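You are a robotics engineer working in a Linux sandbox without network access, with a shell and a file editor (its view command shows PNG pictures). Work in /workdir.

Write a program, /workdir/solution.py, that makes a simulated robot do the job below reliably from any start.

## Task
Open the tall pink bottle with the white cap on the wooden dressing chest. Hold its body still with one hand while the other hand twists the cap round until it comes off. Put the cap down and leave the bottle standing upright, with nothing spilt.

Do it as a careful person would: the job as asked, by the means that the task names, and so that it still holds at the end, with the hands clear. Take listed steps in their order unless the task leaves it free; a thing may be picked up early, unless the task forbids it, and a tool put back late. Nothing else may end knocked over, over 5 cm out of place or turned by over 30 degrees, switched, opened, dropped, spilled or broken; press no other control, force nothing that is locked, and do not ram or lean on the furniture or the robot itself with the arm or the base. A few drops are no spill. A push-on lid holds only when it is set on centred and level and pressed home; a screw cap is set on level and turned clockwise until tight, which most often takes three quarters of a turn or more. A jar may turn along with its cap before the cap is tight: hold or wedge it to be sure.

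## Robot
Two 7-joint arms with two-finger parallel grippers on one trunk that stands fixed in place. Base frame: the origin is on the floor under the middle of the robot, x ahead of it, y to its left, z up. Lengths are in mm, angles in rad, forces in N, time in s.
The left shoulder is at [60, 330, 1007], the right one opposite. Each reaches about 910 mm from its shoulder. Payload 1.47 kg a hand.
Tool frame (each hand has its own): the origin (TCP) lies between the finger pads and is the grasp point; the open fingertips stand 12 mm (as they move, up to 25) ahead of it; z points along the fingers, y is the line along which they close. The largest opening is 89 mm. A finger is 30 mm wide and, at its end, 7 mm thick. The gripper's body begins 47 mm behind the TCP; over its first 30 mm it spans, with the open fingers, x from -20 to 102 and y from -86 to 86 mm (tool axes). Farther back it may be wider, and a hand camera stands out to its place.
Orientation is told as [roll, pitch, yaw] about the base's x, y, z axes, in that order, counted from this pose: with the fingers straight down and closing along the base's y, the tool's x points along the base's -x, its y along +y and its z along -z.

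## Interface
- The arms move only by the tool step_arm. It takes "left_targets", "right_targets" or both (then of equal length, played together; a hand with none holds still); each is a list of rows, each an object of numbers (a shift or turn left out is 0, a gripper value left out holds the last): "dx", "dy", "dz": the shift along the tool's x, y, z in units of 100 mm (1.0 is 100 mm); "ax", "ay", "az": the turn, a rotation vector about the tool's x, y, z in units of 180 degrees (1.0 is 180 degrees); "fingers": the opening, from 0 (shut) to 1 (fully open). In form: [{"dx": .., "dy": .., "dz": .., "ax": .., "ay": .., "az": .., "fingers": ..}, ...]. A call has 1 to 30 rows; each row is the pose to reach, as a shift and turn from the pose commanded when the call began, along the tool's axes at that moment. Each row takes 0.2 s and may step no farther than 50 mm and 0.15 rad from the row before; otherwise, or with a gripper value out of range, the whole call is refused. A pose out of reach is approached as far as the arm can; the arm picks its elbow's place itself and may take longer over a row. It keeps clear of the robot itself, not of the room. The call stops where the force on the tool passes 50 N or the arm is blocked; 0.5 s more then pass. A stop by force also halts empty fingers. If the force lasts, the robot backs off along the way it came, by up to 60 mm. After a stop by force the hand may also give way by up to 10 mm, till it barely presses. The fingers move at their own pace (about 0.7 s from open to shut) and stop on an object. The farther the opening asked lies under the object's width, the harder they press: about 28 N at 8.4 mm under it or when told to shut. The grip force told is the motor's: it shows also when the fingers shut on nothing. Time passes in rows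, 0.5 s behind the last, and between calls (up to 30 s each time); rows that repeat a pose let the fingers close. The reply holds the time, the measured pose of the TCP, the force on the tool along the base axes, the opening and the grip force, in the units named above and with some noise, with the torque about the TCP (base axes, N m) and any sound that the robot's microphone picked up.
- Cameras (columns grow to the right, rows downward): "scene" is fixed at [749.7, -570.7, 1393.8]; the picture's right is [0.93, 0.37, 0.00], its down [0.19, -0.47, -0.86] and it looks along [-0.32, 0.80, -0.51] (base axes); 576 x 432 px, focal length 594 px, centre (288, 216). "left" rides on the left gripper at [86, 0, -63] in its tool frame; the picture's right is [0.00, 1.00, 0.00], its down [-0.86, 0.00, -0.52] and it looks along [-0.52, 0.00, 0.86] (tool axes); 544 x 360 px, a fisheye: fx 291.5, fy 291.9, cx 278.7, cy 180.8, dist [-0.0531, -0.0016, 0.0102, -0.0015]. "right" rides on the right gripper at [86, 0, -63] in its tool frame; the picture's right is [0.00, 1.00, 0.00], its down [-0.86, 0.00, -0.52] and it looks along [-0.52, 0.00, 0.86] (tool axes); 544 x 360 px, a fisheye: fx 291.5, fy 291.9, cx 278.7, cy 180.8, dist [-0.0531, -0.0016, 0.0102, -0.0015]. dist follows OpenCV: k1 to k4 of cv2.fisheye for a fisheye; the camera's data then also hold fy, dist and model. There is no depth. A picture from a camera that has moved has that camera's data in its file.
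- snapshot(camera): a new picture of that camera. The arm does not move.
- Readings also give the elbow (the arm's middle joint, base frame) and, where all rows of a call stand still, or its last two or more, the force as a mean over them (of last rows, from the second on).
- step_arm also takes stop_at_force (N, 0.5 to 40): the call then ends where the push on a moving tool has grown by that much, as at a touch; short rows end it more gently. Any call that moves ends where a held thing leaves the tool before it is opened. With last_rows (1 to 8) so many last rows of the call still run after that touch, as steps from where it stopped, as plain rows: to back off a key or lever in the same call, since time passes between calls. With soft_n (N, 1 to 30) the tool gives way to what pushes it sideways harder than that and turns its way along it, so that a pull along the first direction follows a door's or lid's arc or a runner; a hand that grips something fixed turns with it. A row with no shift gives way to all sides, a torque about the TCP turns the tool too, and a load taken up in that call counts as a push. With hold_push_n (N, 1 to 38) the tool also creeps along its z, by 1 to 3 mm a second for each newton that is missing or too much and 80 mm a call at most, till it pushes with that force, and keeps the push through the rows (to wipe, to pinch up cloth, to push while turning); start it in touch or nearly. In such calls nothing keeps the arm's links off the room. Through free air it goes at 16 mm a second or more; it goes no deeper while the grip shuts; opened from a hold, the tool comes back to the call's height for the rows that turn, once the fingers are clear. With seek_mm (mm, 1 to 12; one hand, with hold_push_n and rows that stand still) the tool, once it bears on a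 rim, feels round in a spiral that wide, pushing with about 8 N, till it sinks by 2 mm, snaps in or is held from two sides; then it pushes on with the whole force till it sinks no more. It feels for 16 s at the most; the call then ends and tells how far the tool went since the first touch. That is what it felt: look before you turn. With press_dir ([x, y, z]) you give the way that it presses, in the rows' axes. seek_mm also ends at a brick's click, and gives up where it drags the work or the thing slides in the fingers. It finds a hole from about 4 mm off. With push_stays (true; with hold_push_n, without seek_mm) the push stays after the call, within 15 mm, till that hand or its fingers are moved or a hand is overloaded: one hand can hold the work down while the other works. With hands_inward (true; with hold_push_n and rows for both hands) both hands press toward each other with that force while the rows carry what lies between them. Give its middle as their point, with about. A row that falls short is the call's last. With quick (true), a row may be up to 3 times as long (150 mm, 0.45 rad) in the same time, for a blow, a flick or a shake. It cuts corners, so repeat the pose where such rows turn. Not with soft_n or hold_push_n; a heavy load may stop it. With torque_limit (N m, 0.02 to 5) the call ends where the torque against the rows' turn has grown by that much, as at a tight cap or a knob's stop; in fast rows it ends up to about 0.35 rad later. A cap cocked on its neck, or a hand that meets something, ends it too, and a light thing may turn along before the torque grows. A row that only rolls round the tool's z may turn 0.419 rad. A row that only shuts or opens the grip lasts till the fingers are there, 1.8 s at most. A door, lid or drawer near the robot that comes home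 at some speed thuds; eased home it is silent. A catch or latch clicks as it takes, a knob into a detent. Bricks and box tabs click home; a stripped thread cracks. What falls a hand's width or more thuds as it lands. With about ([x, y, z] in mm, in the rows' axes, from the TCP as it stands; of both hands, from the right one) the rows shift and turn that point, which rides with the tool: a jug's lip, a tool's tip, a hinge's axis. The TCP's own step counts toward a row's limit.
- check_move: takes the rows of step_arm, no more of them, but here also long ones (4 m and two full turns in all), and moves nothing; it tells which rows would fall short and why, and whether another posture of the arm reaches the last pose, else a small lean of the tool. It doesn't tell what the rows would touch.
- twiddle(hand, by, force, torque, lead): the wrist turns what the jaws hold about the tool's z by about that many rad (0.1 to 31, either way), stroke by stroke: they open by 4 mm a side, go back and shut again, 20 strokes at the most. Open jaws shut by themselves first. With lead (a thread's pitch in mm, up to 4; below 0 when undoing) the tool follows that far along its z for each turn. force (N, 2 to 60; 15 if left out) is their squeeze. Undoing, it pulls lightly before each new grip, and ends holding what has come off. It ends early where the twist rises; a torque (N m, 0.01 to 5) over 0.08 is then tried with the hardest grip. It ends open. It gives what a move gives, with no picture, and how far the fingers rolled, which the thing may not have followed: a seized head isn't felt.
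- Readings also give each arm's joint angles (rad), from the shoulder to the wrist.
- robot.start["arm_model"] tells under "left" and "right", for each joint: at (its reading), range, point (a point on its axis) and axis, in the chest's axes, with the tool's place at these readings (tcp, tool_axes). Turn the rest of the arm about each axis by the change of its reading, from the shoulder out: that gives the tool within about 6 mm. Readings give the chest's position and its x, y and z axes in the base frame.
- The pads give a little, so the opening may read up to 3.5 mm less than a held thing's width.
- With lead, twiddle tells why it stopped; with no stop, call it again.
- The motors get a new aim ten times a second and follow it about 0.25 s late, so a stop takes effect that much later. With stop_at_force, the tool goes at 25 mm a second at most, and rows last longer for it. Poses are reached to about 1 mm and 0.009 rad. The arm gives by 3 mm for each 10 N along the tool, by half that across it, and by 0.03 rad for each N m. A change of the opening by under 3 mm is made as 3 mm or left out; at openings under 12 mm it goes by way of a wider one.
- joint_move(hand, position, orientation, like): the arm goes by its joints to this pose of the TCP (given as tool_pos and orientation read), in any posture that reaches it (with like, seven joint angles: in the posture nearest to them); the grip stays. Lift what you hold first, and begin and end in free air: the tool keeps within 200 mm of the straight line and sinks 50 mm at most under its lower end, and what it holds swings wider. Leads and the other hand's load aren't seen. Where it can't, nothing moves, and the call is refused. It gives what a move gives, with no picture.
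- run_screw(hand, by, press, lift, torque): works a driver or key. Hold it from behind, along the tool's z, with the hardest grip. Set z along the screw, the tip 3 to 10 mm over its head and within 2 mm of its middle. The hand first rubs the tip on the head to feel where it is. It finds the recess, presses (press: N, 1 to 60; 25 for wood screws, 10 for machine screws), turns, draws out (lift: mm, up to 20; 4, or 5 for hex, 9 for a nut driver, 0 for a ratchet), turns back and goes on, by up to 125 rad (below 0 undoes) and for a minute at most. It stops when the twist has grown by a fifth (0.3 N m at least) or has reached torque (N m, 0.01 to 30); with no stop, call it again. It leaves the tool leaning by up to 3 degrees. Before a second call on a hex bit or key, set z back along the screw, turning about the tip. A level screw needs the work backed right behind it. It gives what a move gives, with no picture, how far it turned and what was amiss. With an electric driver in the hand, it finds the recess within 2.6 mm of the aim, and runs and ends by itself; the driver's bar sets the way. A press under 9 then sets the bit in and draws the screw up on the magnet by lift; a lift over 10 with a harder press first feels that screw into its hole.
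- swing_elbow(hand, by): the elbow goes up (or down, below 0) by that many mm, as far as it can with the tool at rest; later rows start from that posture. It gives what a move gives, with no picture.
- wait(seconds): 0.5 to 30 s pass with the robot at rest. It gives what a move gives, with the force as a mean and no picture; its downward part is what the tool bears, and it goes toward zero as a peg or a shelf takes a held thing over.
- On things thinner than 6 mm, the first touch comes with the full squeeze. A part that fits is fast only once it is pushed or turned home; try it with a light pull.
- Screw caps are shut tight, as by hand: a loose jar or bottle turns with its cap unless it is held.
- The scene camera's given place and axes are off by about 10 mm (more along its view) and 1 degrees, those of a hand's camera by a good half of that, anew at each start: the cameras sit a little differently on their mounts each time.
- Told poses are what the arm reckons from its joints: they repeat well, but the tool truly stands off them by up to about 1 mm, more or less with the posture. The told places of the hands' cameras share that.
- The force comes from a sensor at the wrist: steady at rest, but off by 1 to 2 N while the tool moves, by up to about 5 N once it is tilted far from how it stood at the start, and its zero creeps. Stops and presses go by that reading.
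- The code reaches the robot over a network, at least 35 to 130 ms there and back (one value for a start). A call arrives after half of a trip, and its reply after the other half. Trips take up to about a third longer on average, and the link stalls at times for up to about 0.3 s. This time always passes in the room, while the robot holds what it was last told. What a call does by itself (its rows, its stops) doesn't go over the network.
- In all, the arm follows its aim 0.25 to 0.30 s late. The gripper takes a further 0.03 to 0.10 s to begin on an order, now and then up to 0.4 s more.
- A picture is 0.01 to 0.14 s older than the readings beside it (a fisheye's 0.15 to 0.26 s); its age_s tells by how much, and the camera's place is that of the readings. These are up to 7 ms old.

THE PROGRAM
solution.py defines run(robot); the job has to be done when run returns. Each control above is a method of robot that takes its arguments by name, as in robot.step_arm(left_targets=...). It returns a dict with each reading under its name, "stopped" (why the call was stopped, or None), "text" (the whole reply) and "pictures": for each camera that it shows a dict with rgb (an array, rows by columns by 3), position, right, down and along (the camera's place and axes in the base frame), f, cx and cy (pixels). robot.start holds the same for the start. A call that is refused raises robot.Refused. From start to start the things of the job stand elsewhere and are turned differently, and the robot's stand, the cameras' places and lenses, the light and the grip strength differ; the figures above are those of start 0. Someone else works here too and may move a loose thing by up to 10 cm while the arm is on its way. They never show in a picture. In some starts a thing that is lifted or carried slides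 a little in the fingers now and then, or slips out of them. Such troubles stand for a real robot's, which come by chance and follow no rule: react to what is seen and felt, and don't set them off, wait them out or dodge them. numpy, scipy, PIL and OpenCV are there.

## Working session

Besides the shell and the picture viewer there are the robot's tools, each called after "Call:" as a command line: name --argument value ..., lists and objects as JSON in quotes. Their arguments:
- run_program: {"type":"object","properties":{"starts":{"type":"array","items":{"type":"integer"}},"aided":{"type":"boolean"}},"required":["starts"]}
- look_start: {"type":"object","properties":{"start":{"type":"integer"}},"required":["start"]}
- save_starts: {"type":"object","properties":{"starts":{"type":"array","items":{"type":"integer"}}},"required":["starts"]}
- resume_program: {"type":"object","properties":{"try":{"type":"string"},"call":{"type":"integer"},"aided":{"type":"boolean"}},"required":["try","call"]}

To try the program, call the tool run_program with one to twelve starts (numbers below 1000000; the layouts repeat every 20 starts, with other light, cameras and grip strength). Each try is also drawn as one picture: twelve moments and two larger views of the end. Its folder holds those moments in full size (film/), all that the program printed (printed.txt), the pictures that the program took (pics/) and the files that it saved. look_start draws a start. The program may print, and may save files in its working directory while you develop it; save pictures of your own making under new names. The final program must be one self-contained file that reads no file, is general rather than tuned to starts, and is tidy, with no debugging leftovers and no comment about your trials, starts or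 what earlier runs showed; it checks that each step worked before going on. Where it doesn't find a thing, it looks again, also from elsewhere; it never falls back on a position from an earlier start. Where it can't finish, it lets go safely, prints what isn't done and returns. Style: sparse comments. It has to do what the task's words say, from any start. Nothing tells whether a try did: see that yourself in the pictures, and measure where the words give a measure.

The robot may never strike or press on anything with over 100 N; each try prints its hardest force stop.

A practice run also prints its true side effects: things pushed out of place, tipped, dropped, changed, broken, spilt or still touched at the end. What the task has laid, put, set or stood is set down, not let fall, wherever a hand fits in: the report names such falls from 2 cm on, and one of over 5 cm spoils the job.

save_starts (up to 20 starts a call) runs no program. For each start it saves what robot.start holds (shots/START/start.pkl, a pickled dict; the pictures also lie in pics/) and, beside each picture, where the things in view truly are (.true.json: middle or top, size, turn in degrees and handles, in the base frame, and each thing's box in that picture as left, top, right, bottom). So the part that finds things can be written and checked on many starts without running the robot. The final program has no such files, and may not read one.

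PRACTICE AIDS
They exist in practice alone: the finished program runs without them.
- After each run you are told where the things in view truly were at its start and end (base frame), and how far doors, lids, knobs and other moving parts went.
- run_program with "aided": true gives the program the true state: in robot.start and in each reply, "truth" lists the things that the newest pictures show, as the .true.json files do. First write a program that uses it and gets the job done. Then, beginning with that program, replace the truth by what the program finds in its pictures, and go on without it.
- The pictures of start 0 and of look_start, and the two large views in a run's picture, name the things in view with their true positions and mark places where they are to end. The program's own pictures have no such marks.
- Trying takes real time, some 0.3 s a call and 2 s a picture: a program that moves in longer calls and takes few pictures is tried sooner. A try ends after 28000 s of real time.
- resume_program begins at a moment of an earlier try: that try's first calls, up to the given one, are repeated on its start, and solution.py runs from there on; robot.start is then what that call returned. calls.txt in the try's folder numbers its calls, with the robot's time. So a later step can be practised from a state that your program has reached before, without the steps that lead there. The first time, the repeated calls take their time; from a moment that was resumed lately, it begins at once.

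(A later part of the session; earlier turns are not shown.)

```bash
cd /workdir; ls; ls dev; wc dev/main.py; cat dev/main.py | head -420
```

```text
dev
pics
runs
shots
solution.py
start0
allviews.pkl
allviews.py
base.py
col.py
data.py
draw.py
e1.py
e2.py
e3.py
exp1.py
exp2.py
fing.pkl
fing0.py
kin.py
main.py
main_v1.py
main_v2.py
mont.py
rect.py
show.py
sol_backup.py
t1.py
t10.py
t11.py
t2.py
t20.py
t21.py
t22.py
t23.py
t24.py
t25.py
t26.py
t27.py
t28.py
t29.py
t3.py
t30.py
t4.py
t5.py
t6.py
t7.py
t8.py
t9.py
views.pkl
views.py
vis.py
wrap.py
  817  4397 37198 dev/main.py
"""Opens the pink bottle: the left hand holds its body, the right hand twists the cap off.

The twisting hand has to stand upright over the cap and the holding hand has to lie level, which
both can only near the front edge. A bottle that stands elsewhere is carried there and back.
Lengths are in mm, angles in rad, places in the base frame.
"""

from collections import namedtuple

import cv2
import numpy as np
from scipy import ndimage, sparse
from scipy.optimize import least_squares
from scipy.sparse.csgraph import dijkstra
from scipy.spatial.transform import Rotation

TOP_Z = 800.0
BODY_R, MOUTH_R, CAP_HEIGHT = 23.0, 11.55, 17.0

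# The bottle's upper end, with heights over its foot, and where a leaning hand takes it.
Head = namedtuple("Head", "radius low top grip_height")
CAP = Head(15.8, 114.0, 130.5, 131.0)
NECK = Head(12.8, 111.0, 128.0, 138.0)

OPEN = 89.0
SHOULDERS = {"left": np.array([60.0, 330.0]), "right": np.array([60.0, -330.0])}
UPRIGHT_REACH = 670.0
HOLD_HEIGHT, HOLD_BACK = 62.0, 8.0
TWIST_HEIGHT = 138.0
DOWN = np.diag([-1.0, 1.0, -1.0])
UP = np.array([0.0, 0.0, 1.0])
CELL = 4.0
LOW_LIFT, HIGH_LIFT, LEG = 14.0, 105.0, 24.0

Lookout = namedtuple("Lookout", "x right_y left_y lean")
LOOKOUTS = [Lookout(560, -190, 150, 0.545), Lookout(640, -260, 200, 0.85), Lookout(500, -330, 60, 0.6)]
LOOKOUT_Z, CLEAR_Z = 1210.0, 1050.0
LOOKOUT_POSTURE = [0.3, -0.2, 0.05, 1.77, -0.2, 1.07, 0.4]


class Trouble(Exception):
    """The job cannot go on."""


class Lost(Exception):
    """The bottle is not where it was expected and has to be looked for again."""


def unit(v):
    return v / (np.linalg.norm(v, axis=-1, keepdims=True) + 1e-9)


def turn(rotvec):
    return Rotation.from_rotvec(rotvec).as_matrix()


def ramp(v, low, high):
    return np.clip((v - low) / (high - low), 0, 1)


def lattice(*axes):
    return np.stack(np.meshgrid(*axes, indexing="ij"), -1)


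def ring(radius, z, angles):
    return np.stack(np.broadcast_arrays(radius * np.cos(angles), radius * np.sin(angles), z), -1)


def bearing(v):
    return np.arctan2(v[..., 1], v[..., 0])


def apart(a, b):
    return np.linalg.norm(a[..., :2] - b[..., :2], axis=-1)


def reach(hand, pos):
    return apart(pos, SHOULDERS[hand])


def aim(heading, lean):
    """Tool axes with the fingers leaning from straight down toward heading, camera on that side."""
    return turn(heading * UP) @ turn([0, np.pi - lean, 0]) @ turn(np.pi * UP)


FLOOR_PLAN = lattice(np.arange(400, 1100, CELL), np.arange(-560, 560, CELL))


def at_height(z):
    return np.dstack([FLOOR_PLAN, np.full(FLOOR_PLAN.shape[:2], z)])


def on_top(pos):
    return np.r_[pos[:2], TOP_Z]


# ---------------------------------------------------------------- cameras


def sample(image, px, outside=np.nan):
    if image.ndim == 3:
        return np.stack([sample(image[..., c], px, outside) for c in range(image.shape[2])], -1)
    return ndimage.map_coordinates(image, [px[..., 1], px[..., 0]], order=1, cval=outside)


def fisheye(lens, pts):
    r = np.hypot(pts[..., 0], pts[..., 1]) + 1e-9
    t = np.minimum(np.arctan2(r, pts[..., 2]), 1.5)
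    bent = t * np.polyval(np.r_[lens["dist"][::-1], 1.0], t * t) / r
    return pts[..., :2] * bent[..., None] * [lens["f"], lens["fy"]] + [lens["cx"], lens["cy"]]


def outline(project, pts, tangents):
    px = project(pts)
    t = unit(project(pts + 0.1 * tangents) - px)
    return px, np.c_[t[:, 1], -t[:, 0]]


def find_edges(image, px, normal, span, strength):
    """The strongest edge along each normal, with a weight."""
    steps = np.arange(-span - 1, span + 1.01, 0.5)
    line = sample(image, px[:, None] + steps[:, None] * normal[:, None])
    rise = np.nan_to_num(strength(line[:, 4:] - line[:, :-4]))
    k = np.clip(rise.argmax(1), 1, rise.shape[1] - 2)
    a, b, c = (rise[np.arange(len(k)), k + d] for d in (-1, 0, 1))
    shift = steps[k + 2] + 0.5 * np.clip((c - a) / (2 * (2 * b - a - c) + 1e-9), -1, 1)
    return px + shift[:, None] * normal, normal, np.clip(b, 0, 1)


def edge_errors(px, found, normal, weight):
    e = 2 * ((px - found) * normal).sum(1)
    return weight * e / (1 + e * e / 4) ** 0.25


class Mount:
    """The camera's true seat on the hand, found from the outline of the open fingers."""

    FINGER_EDGES = [
        ((-15, 0, -21), (-15, 0, 8.5), 10),
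        ((-12, 0, 11.5), (12, 0, 11.5), 10),
        ((15, 1.5, 10.7), (15, 5.5, 10.7), 4),
        ((15, 7, 8.5), (15, 7, -2), 6),
        ((7.6, 13.5, -9), (7.6, 13.5, -23), 6),
    ]
    SPREAD = np.array([4.5] * 3 + [0.006] * 3)

    def __init__(self, pic, pos, rot, width):
        self.lens = pic
        self.told_pos = rot.T @ (pic["position"] - pos)
        self.told_axes = rot.T @ np.c_[pic["right"], pic["down"], pic["along"]]
        pts = np.vstack([np.linspace(a, b, n) for a, b, n in self.FINGER_EDGES]) + [0, width / 2, 0]
        tangents = np.vstack([[unit(np.subtract(b, a))] * n for a, b, n in self.FINGER_EDGES])
        self.points = np.vstack([pts, pts * [1, -1, 1]])
        self.tangents = np.vstack([tangents, tangents * [-1, 1, -1]])
        self.images = []
        self.refine(pic)

    def seat(self, error):
        return self.told_pos + error[:3], self.told_axes @ turn(error[3:])

    def fingers(self, error):
        pos, axes = self.seat(error)
        return outline(lambda p: fisheye(self.lens, (p - pos) @ axes), self.points, self.tangents)

    def refine(self, pic):
        self.images.append(ndimage.gaussian_filter(pic["rgb"].max(2).astype(float), 0.7))
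        shifts = lattice(*[np.arange(-18, 18.1, 2)] * 3).reshape(-1, 1, 3)
        px = fisheye(self.lens, (self.points - self.told_pos - shifts) @ self.told_axes)
        step = 3 * self.fingers(np.zeros(6))[1]
        score = 0
        for image in self.images:
            contrast = np.log((sample(image, px + step, 0) + 10) / (sample(image, px - step, 0) + 10))
            score += np.clip(contrast, -0.7, 0.7).mean(1)
        error = np.r_[shifts[score.argmax(), 0], 0, 0, 0]
        for span in (6, 4, 3, 2, 2):
            seen = [find_edges(image, *self.fingers(error), span, lambda d: d / 25) for image in self.images]

            def misfit(e):
                px = self.fingers(e)[0]
                return np.concatenate([edge_errors(px, *s) / len(seen) ** 0.5 for s in seen] + [e / self.SPREAD])

            error = least_squares(misfit, error, x_scale=self.SPREAD, max_nfev=8).x
        self.pos, self.axes = self.seat(error)


class View:
    """A hand camera's picture, with its colours judged against the wood of the top."""

    FINGER = lattice([-17, 0, 17], [OPEN / 2 - 2, OPEN / 2 + 16], [-40, -15, 13]).reshape(-1, 3)

    def __init__(self, pic, tcp, rot, mount, wood_tone):
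        self.lens, self.pos, self.axes = pic, tcp + rot @ mount.pos, rot @ mount.axes
        self.fingers = [tcp + self.FINGER * [1, side, 1] @ rot.T for side in (-1, 1)]
        self.rgb = cv2.GaussianBlur(pic["rgb"].astype(np.float32), (0, 0), 0.8) + 4
        r, g, b = np.moveaxis(np.log(self.rgb), 2, 0)
        tone = np.dstack([r - g, g - b, (r + g) / 2])
        if wood_tone is None:
            middle = lattice(np.arange(600, 900, 6.0), np.arange(-300, 300, 6.0), [TOP_Z]).reshape(-1, 3)
            wood_tone = np.nanmedian(sample(tone, self.project(middle)), 0)
        self.wood_tone = wood_tone
        red, yellow, light = np.moveaxis(tone - wood_tone, 2, 0).astype(np.float32)

        pale = ramp(light, 0.1, 0.25)
        warm = (yellow > -0.16 - 0.055 * pale) & (red > -0.09 - 0.03 * pale)
        around = cv2.morphologyEx(light, cv2.MORPH_CLOSE, np.ones((35, 35), np.uint8))
        self.wood_or_shadow = 1.0 * (warm & (red - yellow < 0.17) & (light > -1.6))
        self.wood = self.wood_or_shadow * (light > around - 1)
        self.lit_wood = self.wood * (light > -0.5) * (yellow > -0.1)

        not_purple = ramp(yellow, -0.43, -0.33) * ramp(light, -1.2, -0.8)
        self.pink = ramp(red - yellow, 0.18, 0.32) * ramp(red, 0, 0.07) * not_purple
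        neutral = ramp(-red, 0.02, 0.08) * ramp(red, -0.5, -0.35) * ramp(-yellow, 0.06, 0.14)
        self.white = neutral * ramp(light, -0.5, 0)
        self.hollow = ramp(-light, 0.5, 0.8) * (1 - self.wood)

    def project(self, pts):
        return fisheye(self.lens, (pts - self.pos) @ self.axes)

    def sight(self, pts, z):
        """Where the sight lines through the points reach the height z."""
        return self.pos + (pts - self.pos) * (z - self.pos[2]) / (pts[..., 2:] - self.pos[2])

    def covered_by(self, bodies):
        """The pixels that show any of the convex bodies, each given by points."""
        covered = np.zeros(self.wood.shape, np.uint8)
        for pts in bodies:
            cv2.fillConvexPoly(covered, cv2.convexHull(self.project(pts).round().astype(np.int32)), 1)
        return covered > 0

    def share(self, mask, pts):
        """The mean of a mask over those points (last axis but one) that are in the picture."""
        values = sample(mask, self.project(pts))
        return np.nansum(values, -1) / np.maximum(np.isfinite(values).sum(-1), values.shape[-1] / 2)


# ---------------------------------------------------------------- the bottle


def bottle_score(view, feet, head):
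    """How well the upright bottle with this head fits the picture, for each place of its foot."""
    facing = bearing(view.pos - feet)[:, None]
    feet = feet[:, None]
    body = np.hstack([ring(BODY_R - 2, z, facing + [-1.0, 0, 1.0]) for z in (88, 76, 8)])
    if head is CAP:
        core = view.share(view.white, feet + ring(10, CAP.top - 4, np.arange(6) * np.pi / 3))
        halo = view.share(view.white, feet + ring(27, CAP.top, facing + [-2.4, -1.6, 1.6, 2.4, np.pi])) / 2
    else:
        core = view.share(view.hollow, feet + ring(8, NECK.top, np.arange(6) * np.pi / 3))
        beside = np.hstack([ring(r, z, facing + [-1.6, 1.6]) for r, z in ((33, 20), (33, 70), (30, NECK.top))])
        halo = view.share(view.pink, feet + beside)
    return core * (1 - halo) * view.share(view.pink, feet + body)


def bottle_contour(view, foot, head):
    dist, facing = np.hypot(*(view.pos - foot)[:2]), bearing(view.pos - foot)
    upper, lower = np.arccos(np.minimum([head.radius / dist, BODY_R / dist], 1))
    hidden = upper if head is CAP else 0.1
    rim = facing + np.linspace(hidden, 2 * np.pi - hidden, 24)
    pts, tangents = [ring(CAP.radius if head is CAP else MOUTH_R, head.top, rim)], [ring(1, 0, rim + np.pi / 2)]
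    if dist > 2 * BODY_R:
        near = facing + 0.8 * np.linspace(-lower, lower, 8)
        pts.append(ring(BODY_R, 5, near))
        tangents.append(ring(1, 0, near + np.pi / 2))
        for side in (-1, 1):
            pts.append(ring(BODY_R, np.linspace(10, 80, 10), facing + side * lower))
            if head is CAP:
                pts.append(ring(CAP.radius, np.linspace(116, CAP.top - 2, 4), facing + side * upper))
        tangents.append(np.tile(UP, (len(np.vstack(pts)) - len(np.vstack(tangents)), 1)))
    return np.vstack(pts), np.vstack(tangents)


def fit_bottle(views, guess, head, spread, only_head=False):
    """The place of the foot at which the bottle's contour lies on the pictures' edges."""
    foot = guess
    for span in (7, 5, 3, 2, 2):
        seen = []
        for view in views:
            pts, tangents = bottle_contour(view, foot, head)
            use = pts[:, 2] > (head.low if only_head else 0)
            px, normal = outline(view.project, foot + pts[use], tangents[use])
            edges = find_edges(view.rgb, px, normal, span, lambda d: np.linalg.norm(d, axis=-1) / 30)
            seen.append((view, pts[use], edges))

        def misfit(f):
            errors = [edge_errors(view.project(f + pts), *edges) for view, pts, edges in seen]
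            return np.concatenate(errors + [(f - guess) / [spread, spread, 0.7]])

        foot = least_squares(misfit, foot, max_nfev=10).x
    return on_top(foot)


def search_bottle(views, heads):
    """The upright bottle's foot and which of the heads it has, or None."""
    feet = at_height(TOP_Z).reshape(-1, 3)
    scores = np.array([sum(bottle_score(view, feet, head) for view in views) for head in heads])
    if scores.max() < 0.3 * len(views):
        return None
    which, place = np.unravel_index(scores.argmax(), scores.shape)
    foot, head = feet[place], heads[which]
    return fit_bottle([v for v in views if bottle_score(v, foot[None], head)[0] > 0.1], foot, head, 10), head


def confirm_bottle(view, guess, head, within, only_head=False):
    """The foot's exact place from a close view; raises Lost if it is not near the guess."""
    steps = np.arange(-within, within + 0.1, 1.0)
    shifts = lattice(steps, steps, [0.0]).reshape(-1, 3)
    score = bottle_score(view, guess + shifts, head)
    if score.max() < 0.3:
        raise Lost("the bottle is not where it was")
    good = shifts[score > 0.85 * score.max()]
    return fit_bottle([view], guess + good[np.linalg.norm(good, axis=1).argmin()], head, 3, only_head)


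def search_cap(views, allowed):
    """Where on the allowed part of the floor plan the loose cap lies, or None."""
    places, angles = at_height(TOP_Z)[allowed][:, None], np.arange(8) * np.pi / 4
    score = 0
    for view in views:
        white = view.white * (1 - view.wood)
        score += view.share(white, places + ring(7, 9, angles)) * (1 - view.share(white, places + ring(34, 9, angles)))
    if score.max() < 0.62 * len(views):
        return None
    return places[(score > 0.8 * score.max()) & (apart(places[:, 0], places[score.argmax()]) < 25), 0].mean(0)


# ---------------------------------------------------------------- the chest's top


def cell_of(pos):
    index = np.round((pos[..., :2] - FLOOR_PLAN[0, 0]) / CELL).astype(int)
    return tuple(np.moveaxis(np.clip(index, 0, np.array(FLOOR_PLAN.shape[:2]) - 1), -1, 0))


def clearance(taken):
    return ndimage.distance_transform_edt(~taken) * CELL - CELL / 2


class Top:
    """A floor plan of the chest's top: its front edge and what stands on it besides the bottle."""

    # Discs (along the fingers, across, radius) that cover the level hand and its way in.
    HOLDER = np.array([(0, side * 45, 18) for side in (-1, 1)]
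                      + [(back, side, 30) for back in range(-45, -260, -25) for side in (-58, -20, 20, 58)], float)
    # Discs (toward the camera, across, radius) that cover the upright hand: low down, and up to the bottle's height.
    TWISTER_LOW = np.array([(0, side, 22) for side in (-52, -26, 0, 26, 52)] + [(40, 0, 22), (80, 0, 22)], float)
    TWISTER_HIGH = np.vstack([TWISTER_LOW, (0, 0, 55), (-40, 0, 25)])

    def __init__(self, views, foot):
        self.find_front(views[:2])
        angles = np.arange(16) * np.pi / 8
        girths = ((BODY_R, 0), (BODY_R, 88), (CAP.radius, CAP.top + 2))
        bottle = foot + np.vstack([ring(radius + 3, z, angles) for radius, z in girths])
        hidden = [view.covered_by(view.fingers + [bottle]) for view in views]
        low = [np.where(h, np.nan, view.wood_or_shadow) for view, h in zip(views, hidden)]
        high = [np.where(h, np.nan, view.wood) for view, h in zip(views, hidden)]
        layers = [self.carve(views, low if h < 30 else high, TOP_Z + h) for h in np.arange(2, 95, 8.0)]
        self.taken = np.any(layers, 0)
        self.free = clearance(self.taken)

    def carve(self, views, masks, z):
        """The cells at height z through which no camera sees bare wood and two see something else."""
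        pts = at_height(z)
        wood, other = 0, 0
        for view, mask in zip(views, masks):
            value = sample(mask, view.project(pts))
            wood += value > 0.5
            other += (value <= 0.5) & (self.inset(view.sight(pts, TOP_Z)) > 20)
        return ndimage.binary_opening((wood == 0) & (other >= 2), np.ones((2, 2)))

    def find_front(self, views):
        lit = np.all([sample(v.lit_wood, v.project(at_height(TOP_Z))) > 0.5 for v in views], 0)
        lit = ndimage.binary_opening(lit, iterations=2)
        columns = lit.sum(0) > 20
        if columns.sum() < 50:
            raise Lost("the chest's top is not in view")
        x, y = FLOOR_PLAN[lit.argmax(0), np.arange(lit.shape[1])][columns].T
        lines = lattice(np.arange(400, 700, 2.0), np.linspace(-0.15, 0.15, 31)).reshape(-1, 2)
        off = x - lines[:, :1] - lines[:, 1:] * y
        self.front = lines[np.exp(-(off / 4) ** 2).sum(1).argmax()] - [1.5 * CELL, 0]

    def inset(self, pos):
        return pos[..., 0] - self.front[0] - self.front[1] * pos[..., 1]

    @staticmethod
    def gap(free, places, heading, discs):
        offsets = discs[:, :2] @ turn(heading * UP)[:2, :2].T
        return (free[cell_of(places[..., None, :2] + offsets)] - discs[:, 2]).min(-1)

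    def holder_heading(self, places):
        """The best way in for the holding hand at each place, and the room that it has there."""
        headings = np.radians([-25, -35, -15, -45])
        gaps = np.array([np.minimum(self.gap(self.free, places, h, self.HOLDER), 15) for h in headings])
        return headings[gaps.argmax(0)], gaps.max(0)

    def suits(self, foot):
        return 18 < self.inset(foot) < 100 and reach("right", foot) < UPRIGHT_REACH and self.holder_heading(foot)[1] > 6

    def explore(self, foot):
        """For each cell, the effort of carrying the bottle there, and the cell before it on that way."""
        gap = self.free - BODY_R
        cost = (1 + 30 * ramp(gap, 30, 0) ** 3 + 60 * (gap < 2) + 30 * (self.inset(FLOOR_PLAN) < 45)).ravel()
        nodes = np.arange(cost.size).reshape(gap.shape)
        pairs = [(nodes[1:], nodes[:-1]), (nodes[:, 1:], nodes[:, :-1]),
                 (nodes[1:, 1:], nodes[:-1, :-1]), (nodes[1:, :-1], nodes[:-1, 1:])]
        a, b = (np.concatenate([ends.ravel() for ends in side]) for side in zip(*pairs))
        length = apart(FLOOR_PLAN.reshape(-1, 2)[a], FLOOR_PLAN.reshape(-1, 2)[b])
        graph = sparse.csr_matrix((length * (cost[a] + cost[b]) / 2, (a, b)), (cost.size, cost.size))
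        effort, previous = dijkstra(graph, False, nodes[cell_of(foot)], True)
        return effort.reshape(gap.shape), previous

    def way(self, foot, goal):
        """A smooth way for the bottle, and whether it is free all along."""
        previous = self.explore(foot)[1]
        nodes = [np.ravel_multi_index(cell_of(goal), self.free.shape)]
        while previous[nodes[-1]] >= 0:
            nodes.append(previous[nodes[-1]])
        way = np.vstack([foot[:2], FLOOR_PLAN.reshape(-1, 2)[nodes[::-1]], goal[:2]])
        way = ndimage.gaussian_filter1d(np.pad(way, ((6, 6), (0, 0)), "edge"), 1.5, 0)
        gaps = self.free[cell_of(way)] - BODY_R
        return way, gaps.min() > min(4, gaps[0] - 2, gaps[-1] - 2)
```

```bash
cd /workdir; sed -n '421,1100p' dev/main.py
```

```text
    def work_place(self, foot):
        inset, gap = self.inset(FLOOR_PLAN), self.free - BODY_R
        allowed = (inset > 55) & (inset < 88) & (gap > 10) & (reach("right", FLOOR_PLAN) < UPRIGHT_REACH - 5)
        places = FLOOR_PLAN[allowed]
        room = self.holder_heading(places)[1]
        if not (room > 6).any():
            raise Lost("there is no free place to work at")
        merit = (np.minimum(gap[allowed], 60) + 4 * room - 1000 * (room <= 6) - 0.05 * self.explore(foot)[0][allowed]
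                 - 0.4 * np.maximum(reach("right", places) - 620, 0) - 0.2 * np.maximum(-80 - places[:, 1], 0))
        return on_top(places[merit.argmax()])

    def place_near(self, goal):
        """The goal, or the nearest place for the bottle if something lies there."""
        if self.free[cell_of(goal)] > BODY_R + 2:
            return goal
        places = FLOOR_PLAN[(self.free > BODY_R + 4) & (apart(FLOOR_PLAN, goal) < 36)]
        if not len(places):
            raise Lost("the bottle's place is taken")
        return on_top(places[apart(places, goal).argmin()])

    def twister_gaps(self, places, headings, tall):
        """The room that the upright hand has low over the places, for each heading."""
        off_tall = clearance(tall)
        return np.array([np.minimum(self.gap(self.free, places, h, self.TWISTER_LOW),
                                    self.gap(off_tall, places, h, self.TWISTER_HIGH)) for h in headings])

    def cap_place(self, foot, holder_heading, headings, way_home):
        """A free place for the cap, and the index of the heading that gives the hand most room there."""
        offsets = (FLOOR_PLAN - foot[:2]) @ turn(holder_heading * UP)[:2, :2]
        along, across = offsets[..., 0], abs(offsets[..., 1])
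        holder = (along < 25) & (across < 45) | (along < -20) & (across < 80)
        allowed = (self.inset(FLOOR_PLAN) > 42) & (reach("right", FLOOR_PLAN) < UPRIGHT_REACH + 5) & (self.free > 25)
        places = FLOOR_PLAN[allowed]
        places = places[apart(places[:, None], way_home).min(1) > BODY_R + CAP.radius + 20]
        gaps = self.twister_gaps(places, headings, holder)
        if not (gaps > 0).any():
            raise Lost("there is no free place for the cap")
        merit = 2 * np.minimum(gaps, 22) - 0.04 * apart(places, foot) + 0.1 * np.minimum(self.inset(places), 90)
        merit -= 0.5 * np.arange(len(headings))[:, None] + 1000 * (gaps <= 0)
        which, place = np.unravel_index(merit.argmax(), merit.shape)
        return on_top(places[place]), which


# ---------------------------------------------------------------- the hands


class Hand:
    def __init__(self, robot, name, readings):
        self.robot, self.name, self.readings = robot, name, readings
        self.mount = Mount(robot.start["pictures"][name], self.pos, self.rot, self.width)
        self.wood_tone = None
        self.unloaded = 0.0

    @property
    def pos(self):
        return np.array(self.readings[self.name + "_tool_pos"])

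    @property
    def rot(self):
        return Rotation.from_euler("xyz", self.readings[self.name + "_orientation"]).as_matrix() @ DOWN

    @property
    def width(self):
        return self.readings[self.name + "_width"]

    @property
    def load(self):
        """How much more the hand bears than before its last grip, in N."""
        return self.unloaded - self.readings[self.name + "_contact_force"][2]

    def call(self, control, **args):
        reply = getattr(self.robot, control)(**args)
        self.readings.update(reply)
        return reply["stopped"]

    def play(self, rows, **options):
        return self.call("step_arm", **{self.name + "_targets": rows}, **options)

    def follow(self, way, rot=None, pace=45.0, **options):
        """Moves the TCP smoothly along the points of way; returns why it was stopped, or None."""
        way = np.vstack([self.pos, way])
        first_rot = self.rot
        swing = Rotation.from_matrix(first_rot.T @ (first_rot if rot is None else rot)).as_rotvec()
        run = np.r_[0, np.cumsum(np.linalg.norm(np.diff(way, axis=0), axis=1))]
        n = int(max(run[-1] / pace, np.linalg.norm(swing) / 0.13)) + 3
        speed = np.minimum(np.minimum(np.arange(n), np.arange(n)[::-1]) + 1, 3)
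        for part in np.array_split(np.cumsum(speed) / speed.sum(), (n + 29) // 30):
            pos, axes, rows = self.pos, self.rot, []
            for s in part:
                shift = axes.T @ ([np.interp(s * run[-1], run, way[:, k]) for k in range(3)] - pos)
                angle = Rotation.from_matrix(axes.T @ first_rot @ turn(s * swing)).as_rotvec()
                rows.append(dict(zip(("dx", "dy", "dz", "ax", "ay", "az"), np.r_[shift / 100, angle / np.pi].tolist())))
            stopped = self.play(rows, **options)
            if stopped:
                return stopped
        return None if np.linalg.norm(self.pos - way[-1]) < 5 else "it fell short"

    def move(self, pos, rot=None, **options):
        stopped = self.follow(pos, rot, **options)
        if stopped:
            raise Lost(f"the {self.name} hand was stopped: {stopped}")

    def rise(self):
        """Goes up clear of the things, drawing in where the arm is stretched."""
        pos = self.pos
        if pos[2] < CLEAR_Z - 10:
            inward = unit(SHOULDERS[self.name] - pos[:2]) * np.clip(reach(self.name, pos) - 610, 0, 70)
            self.follow(np.r_[pos[:2] + inward, CLEAR_Z])

    def swing_to(self, pos, rot, posture):
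        """Rises clear of the things, then goes to the pose in about the given posture."""
        self.rise()
        if self.pos[2] < CLEAR_Z - 40:
            raise Trouble(f"the {self.name} hand cannot get clear")
        orientation = Rotation.from_matrix(rot @ DOWN).as_euler("xyz").tolist()
        try:
            self.call("joint_move", hand=self.name, position=np.array(pos, float).tolist(), orientation=orientation, like=posture)
        except self.robot.Refused as why:
            print(f"The {self.name} arm keeps its posture: {why}")
        if np.linalg.norm(self.pos - pos) > 10:
            self.move(pos, rot)

    def rolls(self):
        """The rolls that the wrist allows, least first, and the upright hand's heading after each."""
        rolls = np.array(sorted(np.linspace(-2.6, 2.6, 21) - self.readings[self.name + "_joint angles"][6], key=abs))
        return rolls, bearing(self.rot[:, 0]) - rolls

    def roll(self, angle):
        n = int(abs(angle) / 0.3) + 1
        stopped = self.play([{"az": float(angle / np.pi * (k + 1) / n)} for k in range(n)])
        if stopped:
            raise Lost(f"the {self.name} hand was stopped: {stopped}")

    def back_off(self, distance, **options):
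        self.move(self.pos - distance * self.rot[:, 2], **options)

    def set_fingers(self, width):
        self.play([{"fingers": min(width / OPEN, 1.0)}] * 2)

    def holds(self, radius):
        return -5 < self.width - 2 * radius < 2.5 and self.readings[self.name + "_grasp_force"] > 5

    def grip(self, what, *radii):
        self.call("wait", seconds=0.5)
        self.unloaded = self.readings[self.name + "_contact_force"][2]
        self.set_fingers(0)
        if not any(map(self.holds, radii)):
            raise Lost(f"the fingers missed {what}")

    def carry(self, way, lift):
        """Takes the gripped bottle along the way in short legs, for as long as its weight hangs in the hand."""
        stopped = self.follow(self.pos + lift * UP, pace=15)
        way = np.c_[way, np.full(len(way), self.pos[2])]
        run = np.r_[0, np.cumsum(apart(way[1:], way[:-1]))]
        for leg in np.split(way, np.searchsorted(run, np.arange(LEG, run[-1] - 5, LEG))):
            if stopped or self.load < 0.3:
                break
            stopped = self.follow(leg, pace=8, stop_at_force=3.0)

    def set_down(self, depth, opening):
        """Lowers what it still carries until that bears on something, and lets go."""
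        if self.width > 12 and self.load > -1.2:
            self.follow(self.pos - depth * UP, pace=3.0, stop_at_force=3.0)
        self.set_fingers(opening)

    def look(self, calibrate=False):
        self.call("wait", seconds=0.5)
        pic = self.robot.snapshot(camera=self.name)["pictures"][self.name]
        if calibrate:
            self.mount.refine(pic)
        view = View(pic, self.pos, self.rot, self.mount, self.wood_tone)
        self.wood_tone = view.wood_tone
        return view


# ---------------------------------------------------------------- the job


class Job:
    def __init__(self, robot):
        readings = dict(robot.start)
        self.left, self.right = Hand(robot, "left", readings), Hand(robot, "right", readings)
        self.heads = [CAP]
        self.head = self.foot = self.home = self.cap = self.heading = None
        self.views = self.top = self.work_top = None
        self.lookouts = 1

    def work(self):
        self.persist(self.open_bottle)
        self.persist(self.return_bottle)
        if self.cap is None:
            self.persist(self.fetch_cap)

    def undone(self):
        steps = {
            "twist the cap off": self.head is not NECK,
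            "put the cap down": self.cap is None,
            "leave the bottle standing in its place": self.home is not None and apart(self.foot, self.home) > 46,
        }
        return [step for step, open_still in steps.items() if open_still]

    def persist(self, step):
        for attempt in range(6):
            self.lookouts = 1 + attempt // 2
            try:
                return step()
            except Lost as why:
                print(f"Looking again: {why}.")
                self.let_go()
        raise Trouble("it failed too often")

    def open_bottle(self):
        self.find_bottle()
        if self.head is NECK:
            return
        hand = self.face_bottle(self.foot)
        if not self.top.suits(self.foot):
            self.carry_bottle(hand, self.top.work_place(self.foot))
            if not self.top.suits(self.foot):
                raise Lost("the bottle is not at the place to work at")
        self.hold_body(hand)
        self.twist_cap_off()
        self.put_cap_down()
        self.left.set_fingers(OPEN)
        self.left.back_off(110, pace=20)

    def return_bottle(self):
        self.find_bottle()
        if self.head is CAP:
            raise Trouble("the cap is still on the bottle")
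        if apart(self.foot, self.home) > 25:
            hand = self.face_bottle(self.home)
            self.carry_bottle(hand, self.top.place_near(self.home))

    def look_out(self, hand, lookout):
        y = lookout.left_y if hand is self.left else lookout.right_y
        hand.swing_to([lookout.x, y, LOOKOUT_Z], aim(0, lookout.lean), LOOKOUT_POSTURE)

    def find_bottle(self):
        self.views = []
        for count, lookout in enumerate(LOOKOUTS, 1):
            self.look_out(self.right, lookout)
            self.look_out(self.left, lookout)
            self.views += [self.right.look(calibrate=True), self.left.look(calibrate=True)]
            found = count >= self.lookouts and search_bottle(self.views, self.heads)
            if found:
                self.foot, self.head = found
                return
        raise Trouble("no upright pink bottle is in view")

    def face_bottle(self, far_place):
        """Brings a hand that also reaches far_place before the bottle's head, and maps the top."""
        hand = self.left if reach("right", far_place) > max(830, reach("left", far_place)) else self.right
        lean = np.radians(np.interp(reach(hand.name, far_place), [820, 900], [45, 62]))
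        rot = aim(bearing(far_place[:2] - SHOULDERS[hand.name]), lean)
        hand.move(self.foot + self.head.grip_height * UP - 110 * rot[:, 2], rot)
        self.views.append(hand.look())
        self.foot = confirm_bottle(self.views[-1], self.foot, self.head, 10)
        self.top = Top(self.views, self.foot)
        return hand

    def carry_bottle(self, hand, goal):
        """Carries the bottle by its head, and takes it anew wherever it has slid in the fingers."""
        rot = hand.rot
        grip = self.head.grip_height * UP - ring(3, 0, bearing(rot[:, 2]))
        for _ in range(12):
            hand.move(self.foot + grip - 45 * rot[:, 2], rot, pace=20)
            self.foot = confirm_bottle(hand.look(), self.foot, self.head, 6)
            way, free = self.top.way(self.foot, goal)
            lift = LOW_LIFT if free else HIGH_LIFT
            hand.move(self.foot + grip, rot, pace=10, stop_at_force=8)
            hand.grip("the bottle's head", self.head.radius)
            if self.home is None:
                self.home = self.foot
            hand.carry(way + grip[:2], lift)
            hand.set_down(lift + 10, OPEN)
            self.foot = on_top(hand.pos - grip)
            hand.back_off(110, pace=25)
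            self.foot = confirm_bottle(hand.look(), self.foot, self.head, 25)
            if apart(self.foot, goal) < 10:
                return
            print("The bottle stands short of its goal; taking it anew.")
        raise Trouble("the bottle keeps sliding in the fingers")

    def hold_body(self, carrier):
        left, right = self.left, self.right
        aside = bearing(self.foot[:2] - SHOULDERS["right"]) - 0.4
        right.swing_to(np.r_[SHOULDERS["right"], 0] + ring(600, 1080, aside), aim(aside, 0), [aside, 0.6, 0, 1, 0, 1.5, 0])
        if carrier is left:
            self.look_out(left, LOOKOUTS[0])
        self.heading = self.top.holder_heading(self.foot)[0]
        rot = aim(self.heading, np.pi / 2)
        grip = HOLD_HEIGHT * UP - HOLD_BACK * rot[:, 2]
        ready = self.foot + grip - 90 * rot[:, 2]
        left.move(ready + 145 * UP, rot)
        confirm_bottle(left.look(), self.foot, CAP, 10)
        left.move(ready, rot, pace=30)
        self.foot = confirm_bottle(left.look(), self.foot, CAP, 8)
        left.move(self.foot + grip, rot, pace=10, stop_at_force=8)
        self.foot = confirm_bottle(left.look(), self.foot, CAP, 6, only_head=True)
        if np.linalg.norm(self.foot + grip - left.pos) > 1.5:
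            left.move(self.foot + grip, rot)
        left.grip("the bottle's body", BODY_R)
        self.foot = confirm_bottle(left.look(), self.foot, CAP, 4, only_head=True)
        if self.home is None:
            self.home = self.foot

    def twist_cap_off(self):
        right = self.right
        rot = aim(bearing(self.foot[:2] - SHOULDERS["right"]), 0)
        right.move(self.foot + (TWIST_HEIGHT + 62) * UP, rot)
        seen = fit_bottle([right.look()], self.foot, CAP, 3, only_head=True)
        foot = (self.foot + seen) / 2 if apart(seen, self.foot) < 4 else self.foot
        right.set_fingers(2 * CAP.radius + 20)
        right.move(foot + TWIST_HEIGHT * UP, rot, pace=10, stop_at_force=8)
        right.grip("the cap", CAP.radius)
        self.heads, self.work_top = [CAP, NECK], self.top
        for _ in range(4):
            stopped = right.call("twiddle", hand="right", by=-9.0, force=30, torque=2.0, lead=-3.0)
            if not self.left.holds(BODY_R):
                raise Lost("the bottle left the holding hand")
            if "come off" in (stopped or "") and right.holds(CAP.radius):
                return
        raise Lost("the cap did not come off")

    def put_cap_down(self):
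        right = self.right
        rolls, headings = right.rolls()
        place, which = self.top.cap_place(self.foot, self.heading, headings, self.top.way(self.foot, self.home)[0])
        rot = aim(headings[which], 0)
        right.move(self.foot + (TWIST_HEIGHT + 32) * UP, pace=10, stop_at_force=6)
        self.head = NECK
        if abs(rolls[which]) > 0.6:
            right.roll(rolls[which])
        right.move(np.r_[place[:2], right.pos[2]], rot)
        right.move(place + (TWIST_HEIGHT - CAP.low + 16) * UP, rot)
        self.release_cap(place)

    def release_cap(self, place):
        right = self.right
        if right.width < 12:
            raise Lost("the cap left the fingers")
        right.set_down(26, 2 * CAP.radius + 16)
        right.back_off(150, pace=30)
        right.set_fingers(OPEN)
        self.cap = search_cap([right.look()], apart(FLOOR_PLAN, place) < 30)

    def fetch_cap(self):
        """Finds a cap that has slipped out of the fingers, picks it up and sets it down."""
        right = self.right
        self.find_bottle()
        bottle = apart(FLOOR_PLAN, self.foot) < BODY_R
        cap = search_cap(self.views, (self.work_top.free > 8) & ~bottle)
        if cap is None:
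            raise Lost("the cap is not in view")
        if reach("right", cap) > UPRIGHT_REACH + 20:
            raise Trouble("the cap slipped and lies on the top, out of reach")
        self.left.swing_to([480, 300, LOOKOUT_Z], aim(0, LOOKOUTS[0].lean), LOOKOUT_POSTURE)
        right.move(cap + 170 * UP, aim(bearing(cap[:2] - SHOULDERS["right"]), 0))
        cap = search_cap([right.look()], apart(FLOOR_PLAN, cap) < 25)
        if cap is None:
            raise Lost("the cap is not where it was")
        rolls, headings = right.rolls()
        gaps = np.minimum(self.work_top.twister_gaps(cap, headings, bottle), 15)
        if gaps.max() < 2:
            raise Trouble("the cap slipped and lies on the top, where the hand has no room")
        right.roll(rolls[gaps.argmax()])
        right.set_fingers(2 * CAP.radius + 24)
        right.move(cap + 60 * UP, pace=30)
        right.move(cap + 28 * UP, pace=10, stop_at_force=5)
        right.grip("the cap", CAP.radius, CAP_HEIGHT / 2)
        right.move(right.pos + 10 * UP)
        self.release_cap(cap)
        if self.cap is None:
            raise Lost("the cap did not stay where it was put")

    def let_go(self):
        """Sets down what the hands hold and takes them up out of the way."""
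        for hand in (self.right, self.left):
            if hand.pos[2] < CLEAR_Z - 40:
                if hand.readings[hand.name + "_grasp_force"] > 5:
                    hand.set_down(hand.pos[2] - TOP_Z, max(hand.width, 2 * CAP.radius) + 20)
                hand.follow(hand.pos - 70 * hand.rot[:, 2], pace=20)
                hand.rise()
            if hand.width < OPEN - 3:
                hand.set_fingers(OPEN)


def run(robot):
    job = Job(robot)
    try:
        job.work()
        print("Done: the cap is off and put down, and the bottle stands upright in its place.")
    except (Trouble, Lost, robot.Refused) as why:
        print(f"Gave up: {why}. Not done: {', '.join(job.undone())}.")
        job.let_go()
```

```bash
cd /workdir/dev; cat ../runs/013_start112/printed.txt; python3 show.py 013_start112 0 70 | cut -c1-220
```

```text
Looking again: the bottle is not where it was.
Done: the cap is off and put down, and the bottle stands upright in its place.
0 start right [790.0, -21.0, 864.0] 0 None [] 
1 joint r 0 t4 [ 559.9 -189.8 1210.3] w 88.8 g0 F [-0.9  0.2  0.4] q [ 0.3 -0.2  0.   1.8 -0.2  1.1  0.4]    
2 joint l 0 t8 [ 559.8  150.2 1209.9] w 88.8 g0 F [ 0.1 -0.3  0.1] q [ 0.3 -0.2  0.1  1.7 -0.2  1.1  0.5]    
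4 snapshot right [790.0, -21.0, 864.0] 0 [790.0, -21.0, 923.0] [] 
6 snapshot left [790.0, -21.0, 864.0] 0 [790.0, -21.0, 923.0] [array([788.5, -21.6, 800. ])] 
7 step_ r 9 t14 [ 716.9  -51.5 1008.7] w 88.8 g0 F [-0.1 -0.1  0. ] q [ 0.3  0.4  0.1  1.8 -0.1  0.2  0.1]    
9 snapshot right [790.0, -21.0, 864.0] 0 [790.0, -21.0, 923.0] [array([789. , -20.2, 800. ])] 
10 step_ r 6 t17 [757.4 -33.2 962.6] w 88.8 g0 F [-0.6  0.5  0.6] q [ 0.3  0.6  0.1  1.6 -0.1  0.2  0.1]    
12 snapshot right [790.0, -21.0, 864.0] 0 [790.0, -21.0, 923.0] [array([789.2, -19.9, 800. ])] 
13 step_ r 7 t21 [786.7 -21.9 930.4] w 88.8 g0 F [-0.6  0.4  0.8] q [ 0.3  0.7  0.1  1.4 -0.1  0.2  0.1]    
15 step_ r 2 t24 [786.5 -21.5 930.9] w 30.8 g26 F [-0.6  0.3  0.6] q [ 0.3  0.7  0.1  1.4 -0.1  0.2  0.1]    
16 step_ r 3 t25 [786.4 -21.4 944.4] w 30.8 g27 F [-0.5  0.4 -1.1] q [ 0.3  0.7  0.1  1.4 -0.1  0.2  0.1]    
17 step_ r 5 t27 [773.4 -36.9 944.8] w 30.8 g26 F [-0.4  0.2 -1. ] q [ 0.3  0.7  0.1  1.5 -0.1  0.2  0.1]    
18 step_ r 6 t29 [749.4 -45.  945. ] w 30.8 g26 F [-0.1  0.4 -1.2] q [ 0.3  0.6  0.1  1.7 -0.1  0.1  0.1]    
19 step_ r 6 t31 [725.2 -44.9 944.4] w 30.8 g26 F [-0.2  0.2 -1.1] q [ 0.4  0.5  0.   1.8 -0.1  0.1  0.1]    
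20 step_ r 5 t32 [700.7 -46.6 943.2] w 30.8 g27 F [-0.6  0.5 -1.4] q [ 0.4  0.4  0.   1.9 -0.1  0.   0.1]    
21 step_ r 5 t34 [677.9 -44.  945.4] w 30.8 g27 F [-0.3  0.2 -1.2] q [ 0.5  0.4 -0.   2.  -0.2 -0.   0.2]    
22 step_ r 6 t36 [653.2 -46.6 943.7] w 30.8 g26 F [-0.4  0.1 -1.3] q [ 0.5  0.3 -0.1  2.1 -0.2 -0.1  0.2]    
23 step_ r 5 t38 [636.8 -56.1 945.1] w 30.8 g27 F [ 0.   0.  -1.3] q [ 0.5  0.3 -0.1  2.2 -0.2 -0.1  0.2]    
24 step_ r 6 t40 [616.8 -77.4 944.1] w 30.8 g27 F [-0.4  0.4 -1.7] q [ 0.5  0.2 -0.1  2.3 -0.2 -0.1  0.2]    
25 step_ r 11 t42 [617.2 -77.6 930.9] w 30.8 g27 F [-0.1 -0.3  0.3] q [ 0.5  0.2 -0.1  2.3 -0.2 -0.1  0.2] stopped in row 8 (right hand): the force on the tool changed by as much as was asked; the commanded pose now l   
26 step_ r 2 t44 [617.2 -77.5 930.9] w 88.8 g0 F [-0.6  0.2  0.9] q [ 0.5  0.2 -0.1  2.3 -0.2 -0.1  0.2]    
27 step_ r 7 t46 [ 545.6 -108.4 1008.8] w 88.8 g0 F [-0.5  0.3  0.2] q [ 0.6 -0.2 -0.2  2.5 -0.3  0.   0.3]    
29 snapshot right [621.0, -77.0, 864.0] 0 [621.0, -77.0, 923.0] [array([620.4, -77.2, 800. ])] 
30 step_ r 3 t48 [ 545.4 -108.  1049.9] w 88.8 g0 F [-0.5  0.1 -0.1] q [ 0.7 -0.2 -0.3  2.4 -0.3  0.2  0.3]    
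31 joint r 0 t51 [ 660.2 -315.8 1079.7] w 88.8 g0 F [-0.3  0.   0.1] q [-0.   0.5  0.1  1.1 -0.   1.6  0. ]    
32 step_ l 11 t54 [ 525.3  -52.  1006.9] w 88.8 g0 F [ 1.  -1.   0.8] q [ 0.1  0.2  0.8  2.3 -2.4  1.1  2.6]    
34 snapshot left [621.0, -77.0, 864.0] 0 [621.0, -77.0, 923.0] [array([625.2, -79.2, 800. ])] 
35 step_ l 7 t57 [525.9 -52.1 862. ] w 88.8 g0 F [ 0.7 -1.   0.7] q [ 0.2  0.7  0.7  2.3 -2.7  1.5  2.7]    
37 snapshot left [621.0, -77.0, 864.0] 0 [621.0, -77.0, 923.0] [array([619.7, -77.3, 800. ])] 
38 step_ l 11 t62 [612.  -75.1 862.3] w 88.8 g0 F [ 0.7 -1.   0.6] q [ 0.2  0.8  0.6  2.  -2.8  1.3  2.6]    
40 snapshot left [621.0, -77.0, 864.0] 0 [621.0, -77.0, 923.0] [array([623.1, -78.2, 800. ])] 
41 step_ l 3 t65 [614.7 -76.1 861.2] w 88.8 g0 F [ 0.9 -0.9  0.6] q [ 0.2  0.8  0.6  2.  -2.8  1.3  2.6]    
43 step_ l 2 t68 [614.7 -76.1 861.5] w 45.5 g27 F [ 0.9 -1.   1. ] q [ 0.2  0.8  0.6  2.  -2.8  1.3  2.6]    
45 snapshot left [621.0, -78.0, 864.0] 0 [621.0, -78.0, 923.0] [array([622.9, -78.4, 800. ])] 
46 step_ r 8 t71 [623.4 -78.2 998.9] w 88.8 g0 F [-0.3  0.3  0.3] q [ 0.2  0.5  0.2  1.2 -0.1  1.4  0.1]    
48 snapshot right [621.0, -78.0, 864.0] 0 [621.0, -78.0, 923.0] [array([619.4, -77.6, 800. ])] 
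49 step_ r 2 t74 [623.4 -78.7 999.4] w 52.0 g0 F [-0.1  0.1  0.3] q [ 0.2  0.5  0.2  1.3 -0.1  1.4  0.1]    
50 step_ r 9 t77 [621.3 -78.1 938.1] w 52.0 g0 F [-0.3  0.3  0.4] q [ 0.2  0.5  0.2  1.4 -0.1  1.2  0.1]    
52 step_ r 2 t79 [621.  -77.6 938. ] w 31.2 g27 F [-0.6  1.8  0.9] q [ 0.2  0.5  0.2  1.4 -0.1  1.2  0.1]    
53 twidd r 0 t102 [621.3 -77.3 947.2] w 31.2 g26 F [ 0.1  0.6 -0.1] q [-0.1  0.6  0.7  1.4 -0.4  1.3 -2.9] it has come off its thread and is still held -6.283 3 
54 step_ r 5 t104 [622.6 -78.  969.8] w 31.2 g27 F [0.  0.7 0.3] q [-0.1  0.6  0.7  1.3 -0.4  1.3 -2.9]    
55 step_ r 7 t106 [622.9 -78.5 969.9] w 31.2 g27 F [0.2 0.2 0.3] q [ 0.1  0.5  0.4  1.3 -0.2  1.3 -1.2]    
56 step_ r 5 t108 [ 707.6 -160.8  969.9] w 31.2 g27 F [-0.1  0.4  0.5] q [ 0.1  0.8  0.4  0.9 -0.3  1.5 -1.3]    
57 step_ r 5 t110 [ 708.3 -159.6  839.8] w 31.2 g27 F [0.  0.2 0.3] q [ 0.1  0.9  0.3  1.2 -0.3  1.1 -1.3]    
58 step_ r 11 t112 [ 708.5 -159.7  825.1] w 31.2 g27 F [0.1 0.7 1.2] q [ 0.1  0.9  0.3  1.2 -0.3  1.1 -1.3] stopped in row 8 (right hand): the force on the tool changed by as much as was asked; the commanded pose now l  
59 step_ r 2 t113 [ 708.5 -159.7  825.1] w 47.2 g0 F [-0.1  0.5  0.7] q [ 0.1  0.9  0.3  1.2 -0.3  1.1 -1.3]    
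60 step_ r 8 t116 [ 708.  -158.7  975.5] w 47.2 g0 F [-0.1  0.1  0.3] q [ 0.1  0.8  0.3  0.9 -0.2  1.5 -1.3]    
61 step_ r 2 t117 [ 708.  -158.8  975.3] w 88.8 g0 F [0.1 0.  0.5] q [ 0.1  0.8  0.3  0.9 -0.2  1.5 -1.3]    
63 snapshot right [621.0, -78.0, 864.0] 0 [710.0, -161.0, 808.0] [] 
64 step_ l 2 t120 [615.1 -76.4 862.3] w 88.8 g0 F [ 0.6 -0.8  0.4] q [ 0.2  0.8  0.6  2.  -2.8  1.3  2.6]    
65 step_ l 8 t122 [508.3 -48.5 862.1] w 88.8 g0 F [ 0.5 -0.8  0.4] q [ 0.2  0.7  0.7  2.4 -2.6  1.6  2.7]    
66 step_ r 5 t124 [ 649.4 -174.8 1049.6] w 88.8 g0 F [0.2 0.4 0.2] q [ 0.   0.5  0.4  1.1 -0.2  1.5 -1.3]    
67 joint r 0 t126 [ 560.4 -190.3 1210.2] w 88.8 g0 F [-0.2  0.2  0.2] q [ 0.2 -0.2  0.1  1.8 -0.2  1.1  0.4]    
68 step_ l 7 t128 [ 508.8  -47.1 1049.6] w 88.8 g0 F [ 0.7 -0.9  0.4] q [ 0.   0.   0.9  2.3 -2.3  1.   2.6]    
69 joint l 0 t132 [ 560.2  150.  1210.6] w 88.8 g0 F [ 0.2 -0.2  0.1] q [ 0.3 -0.2  0.1  1.7 -0.2  1.1  0.5]    
```

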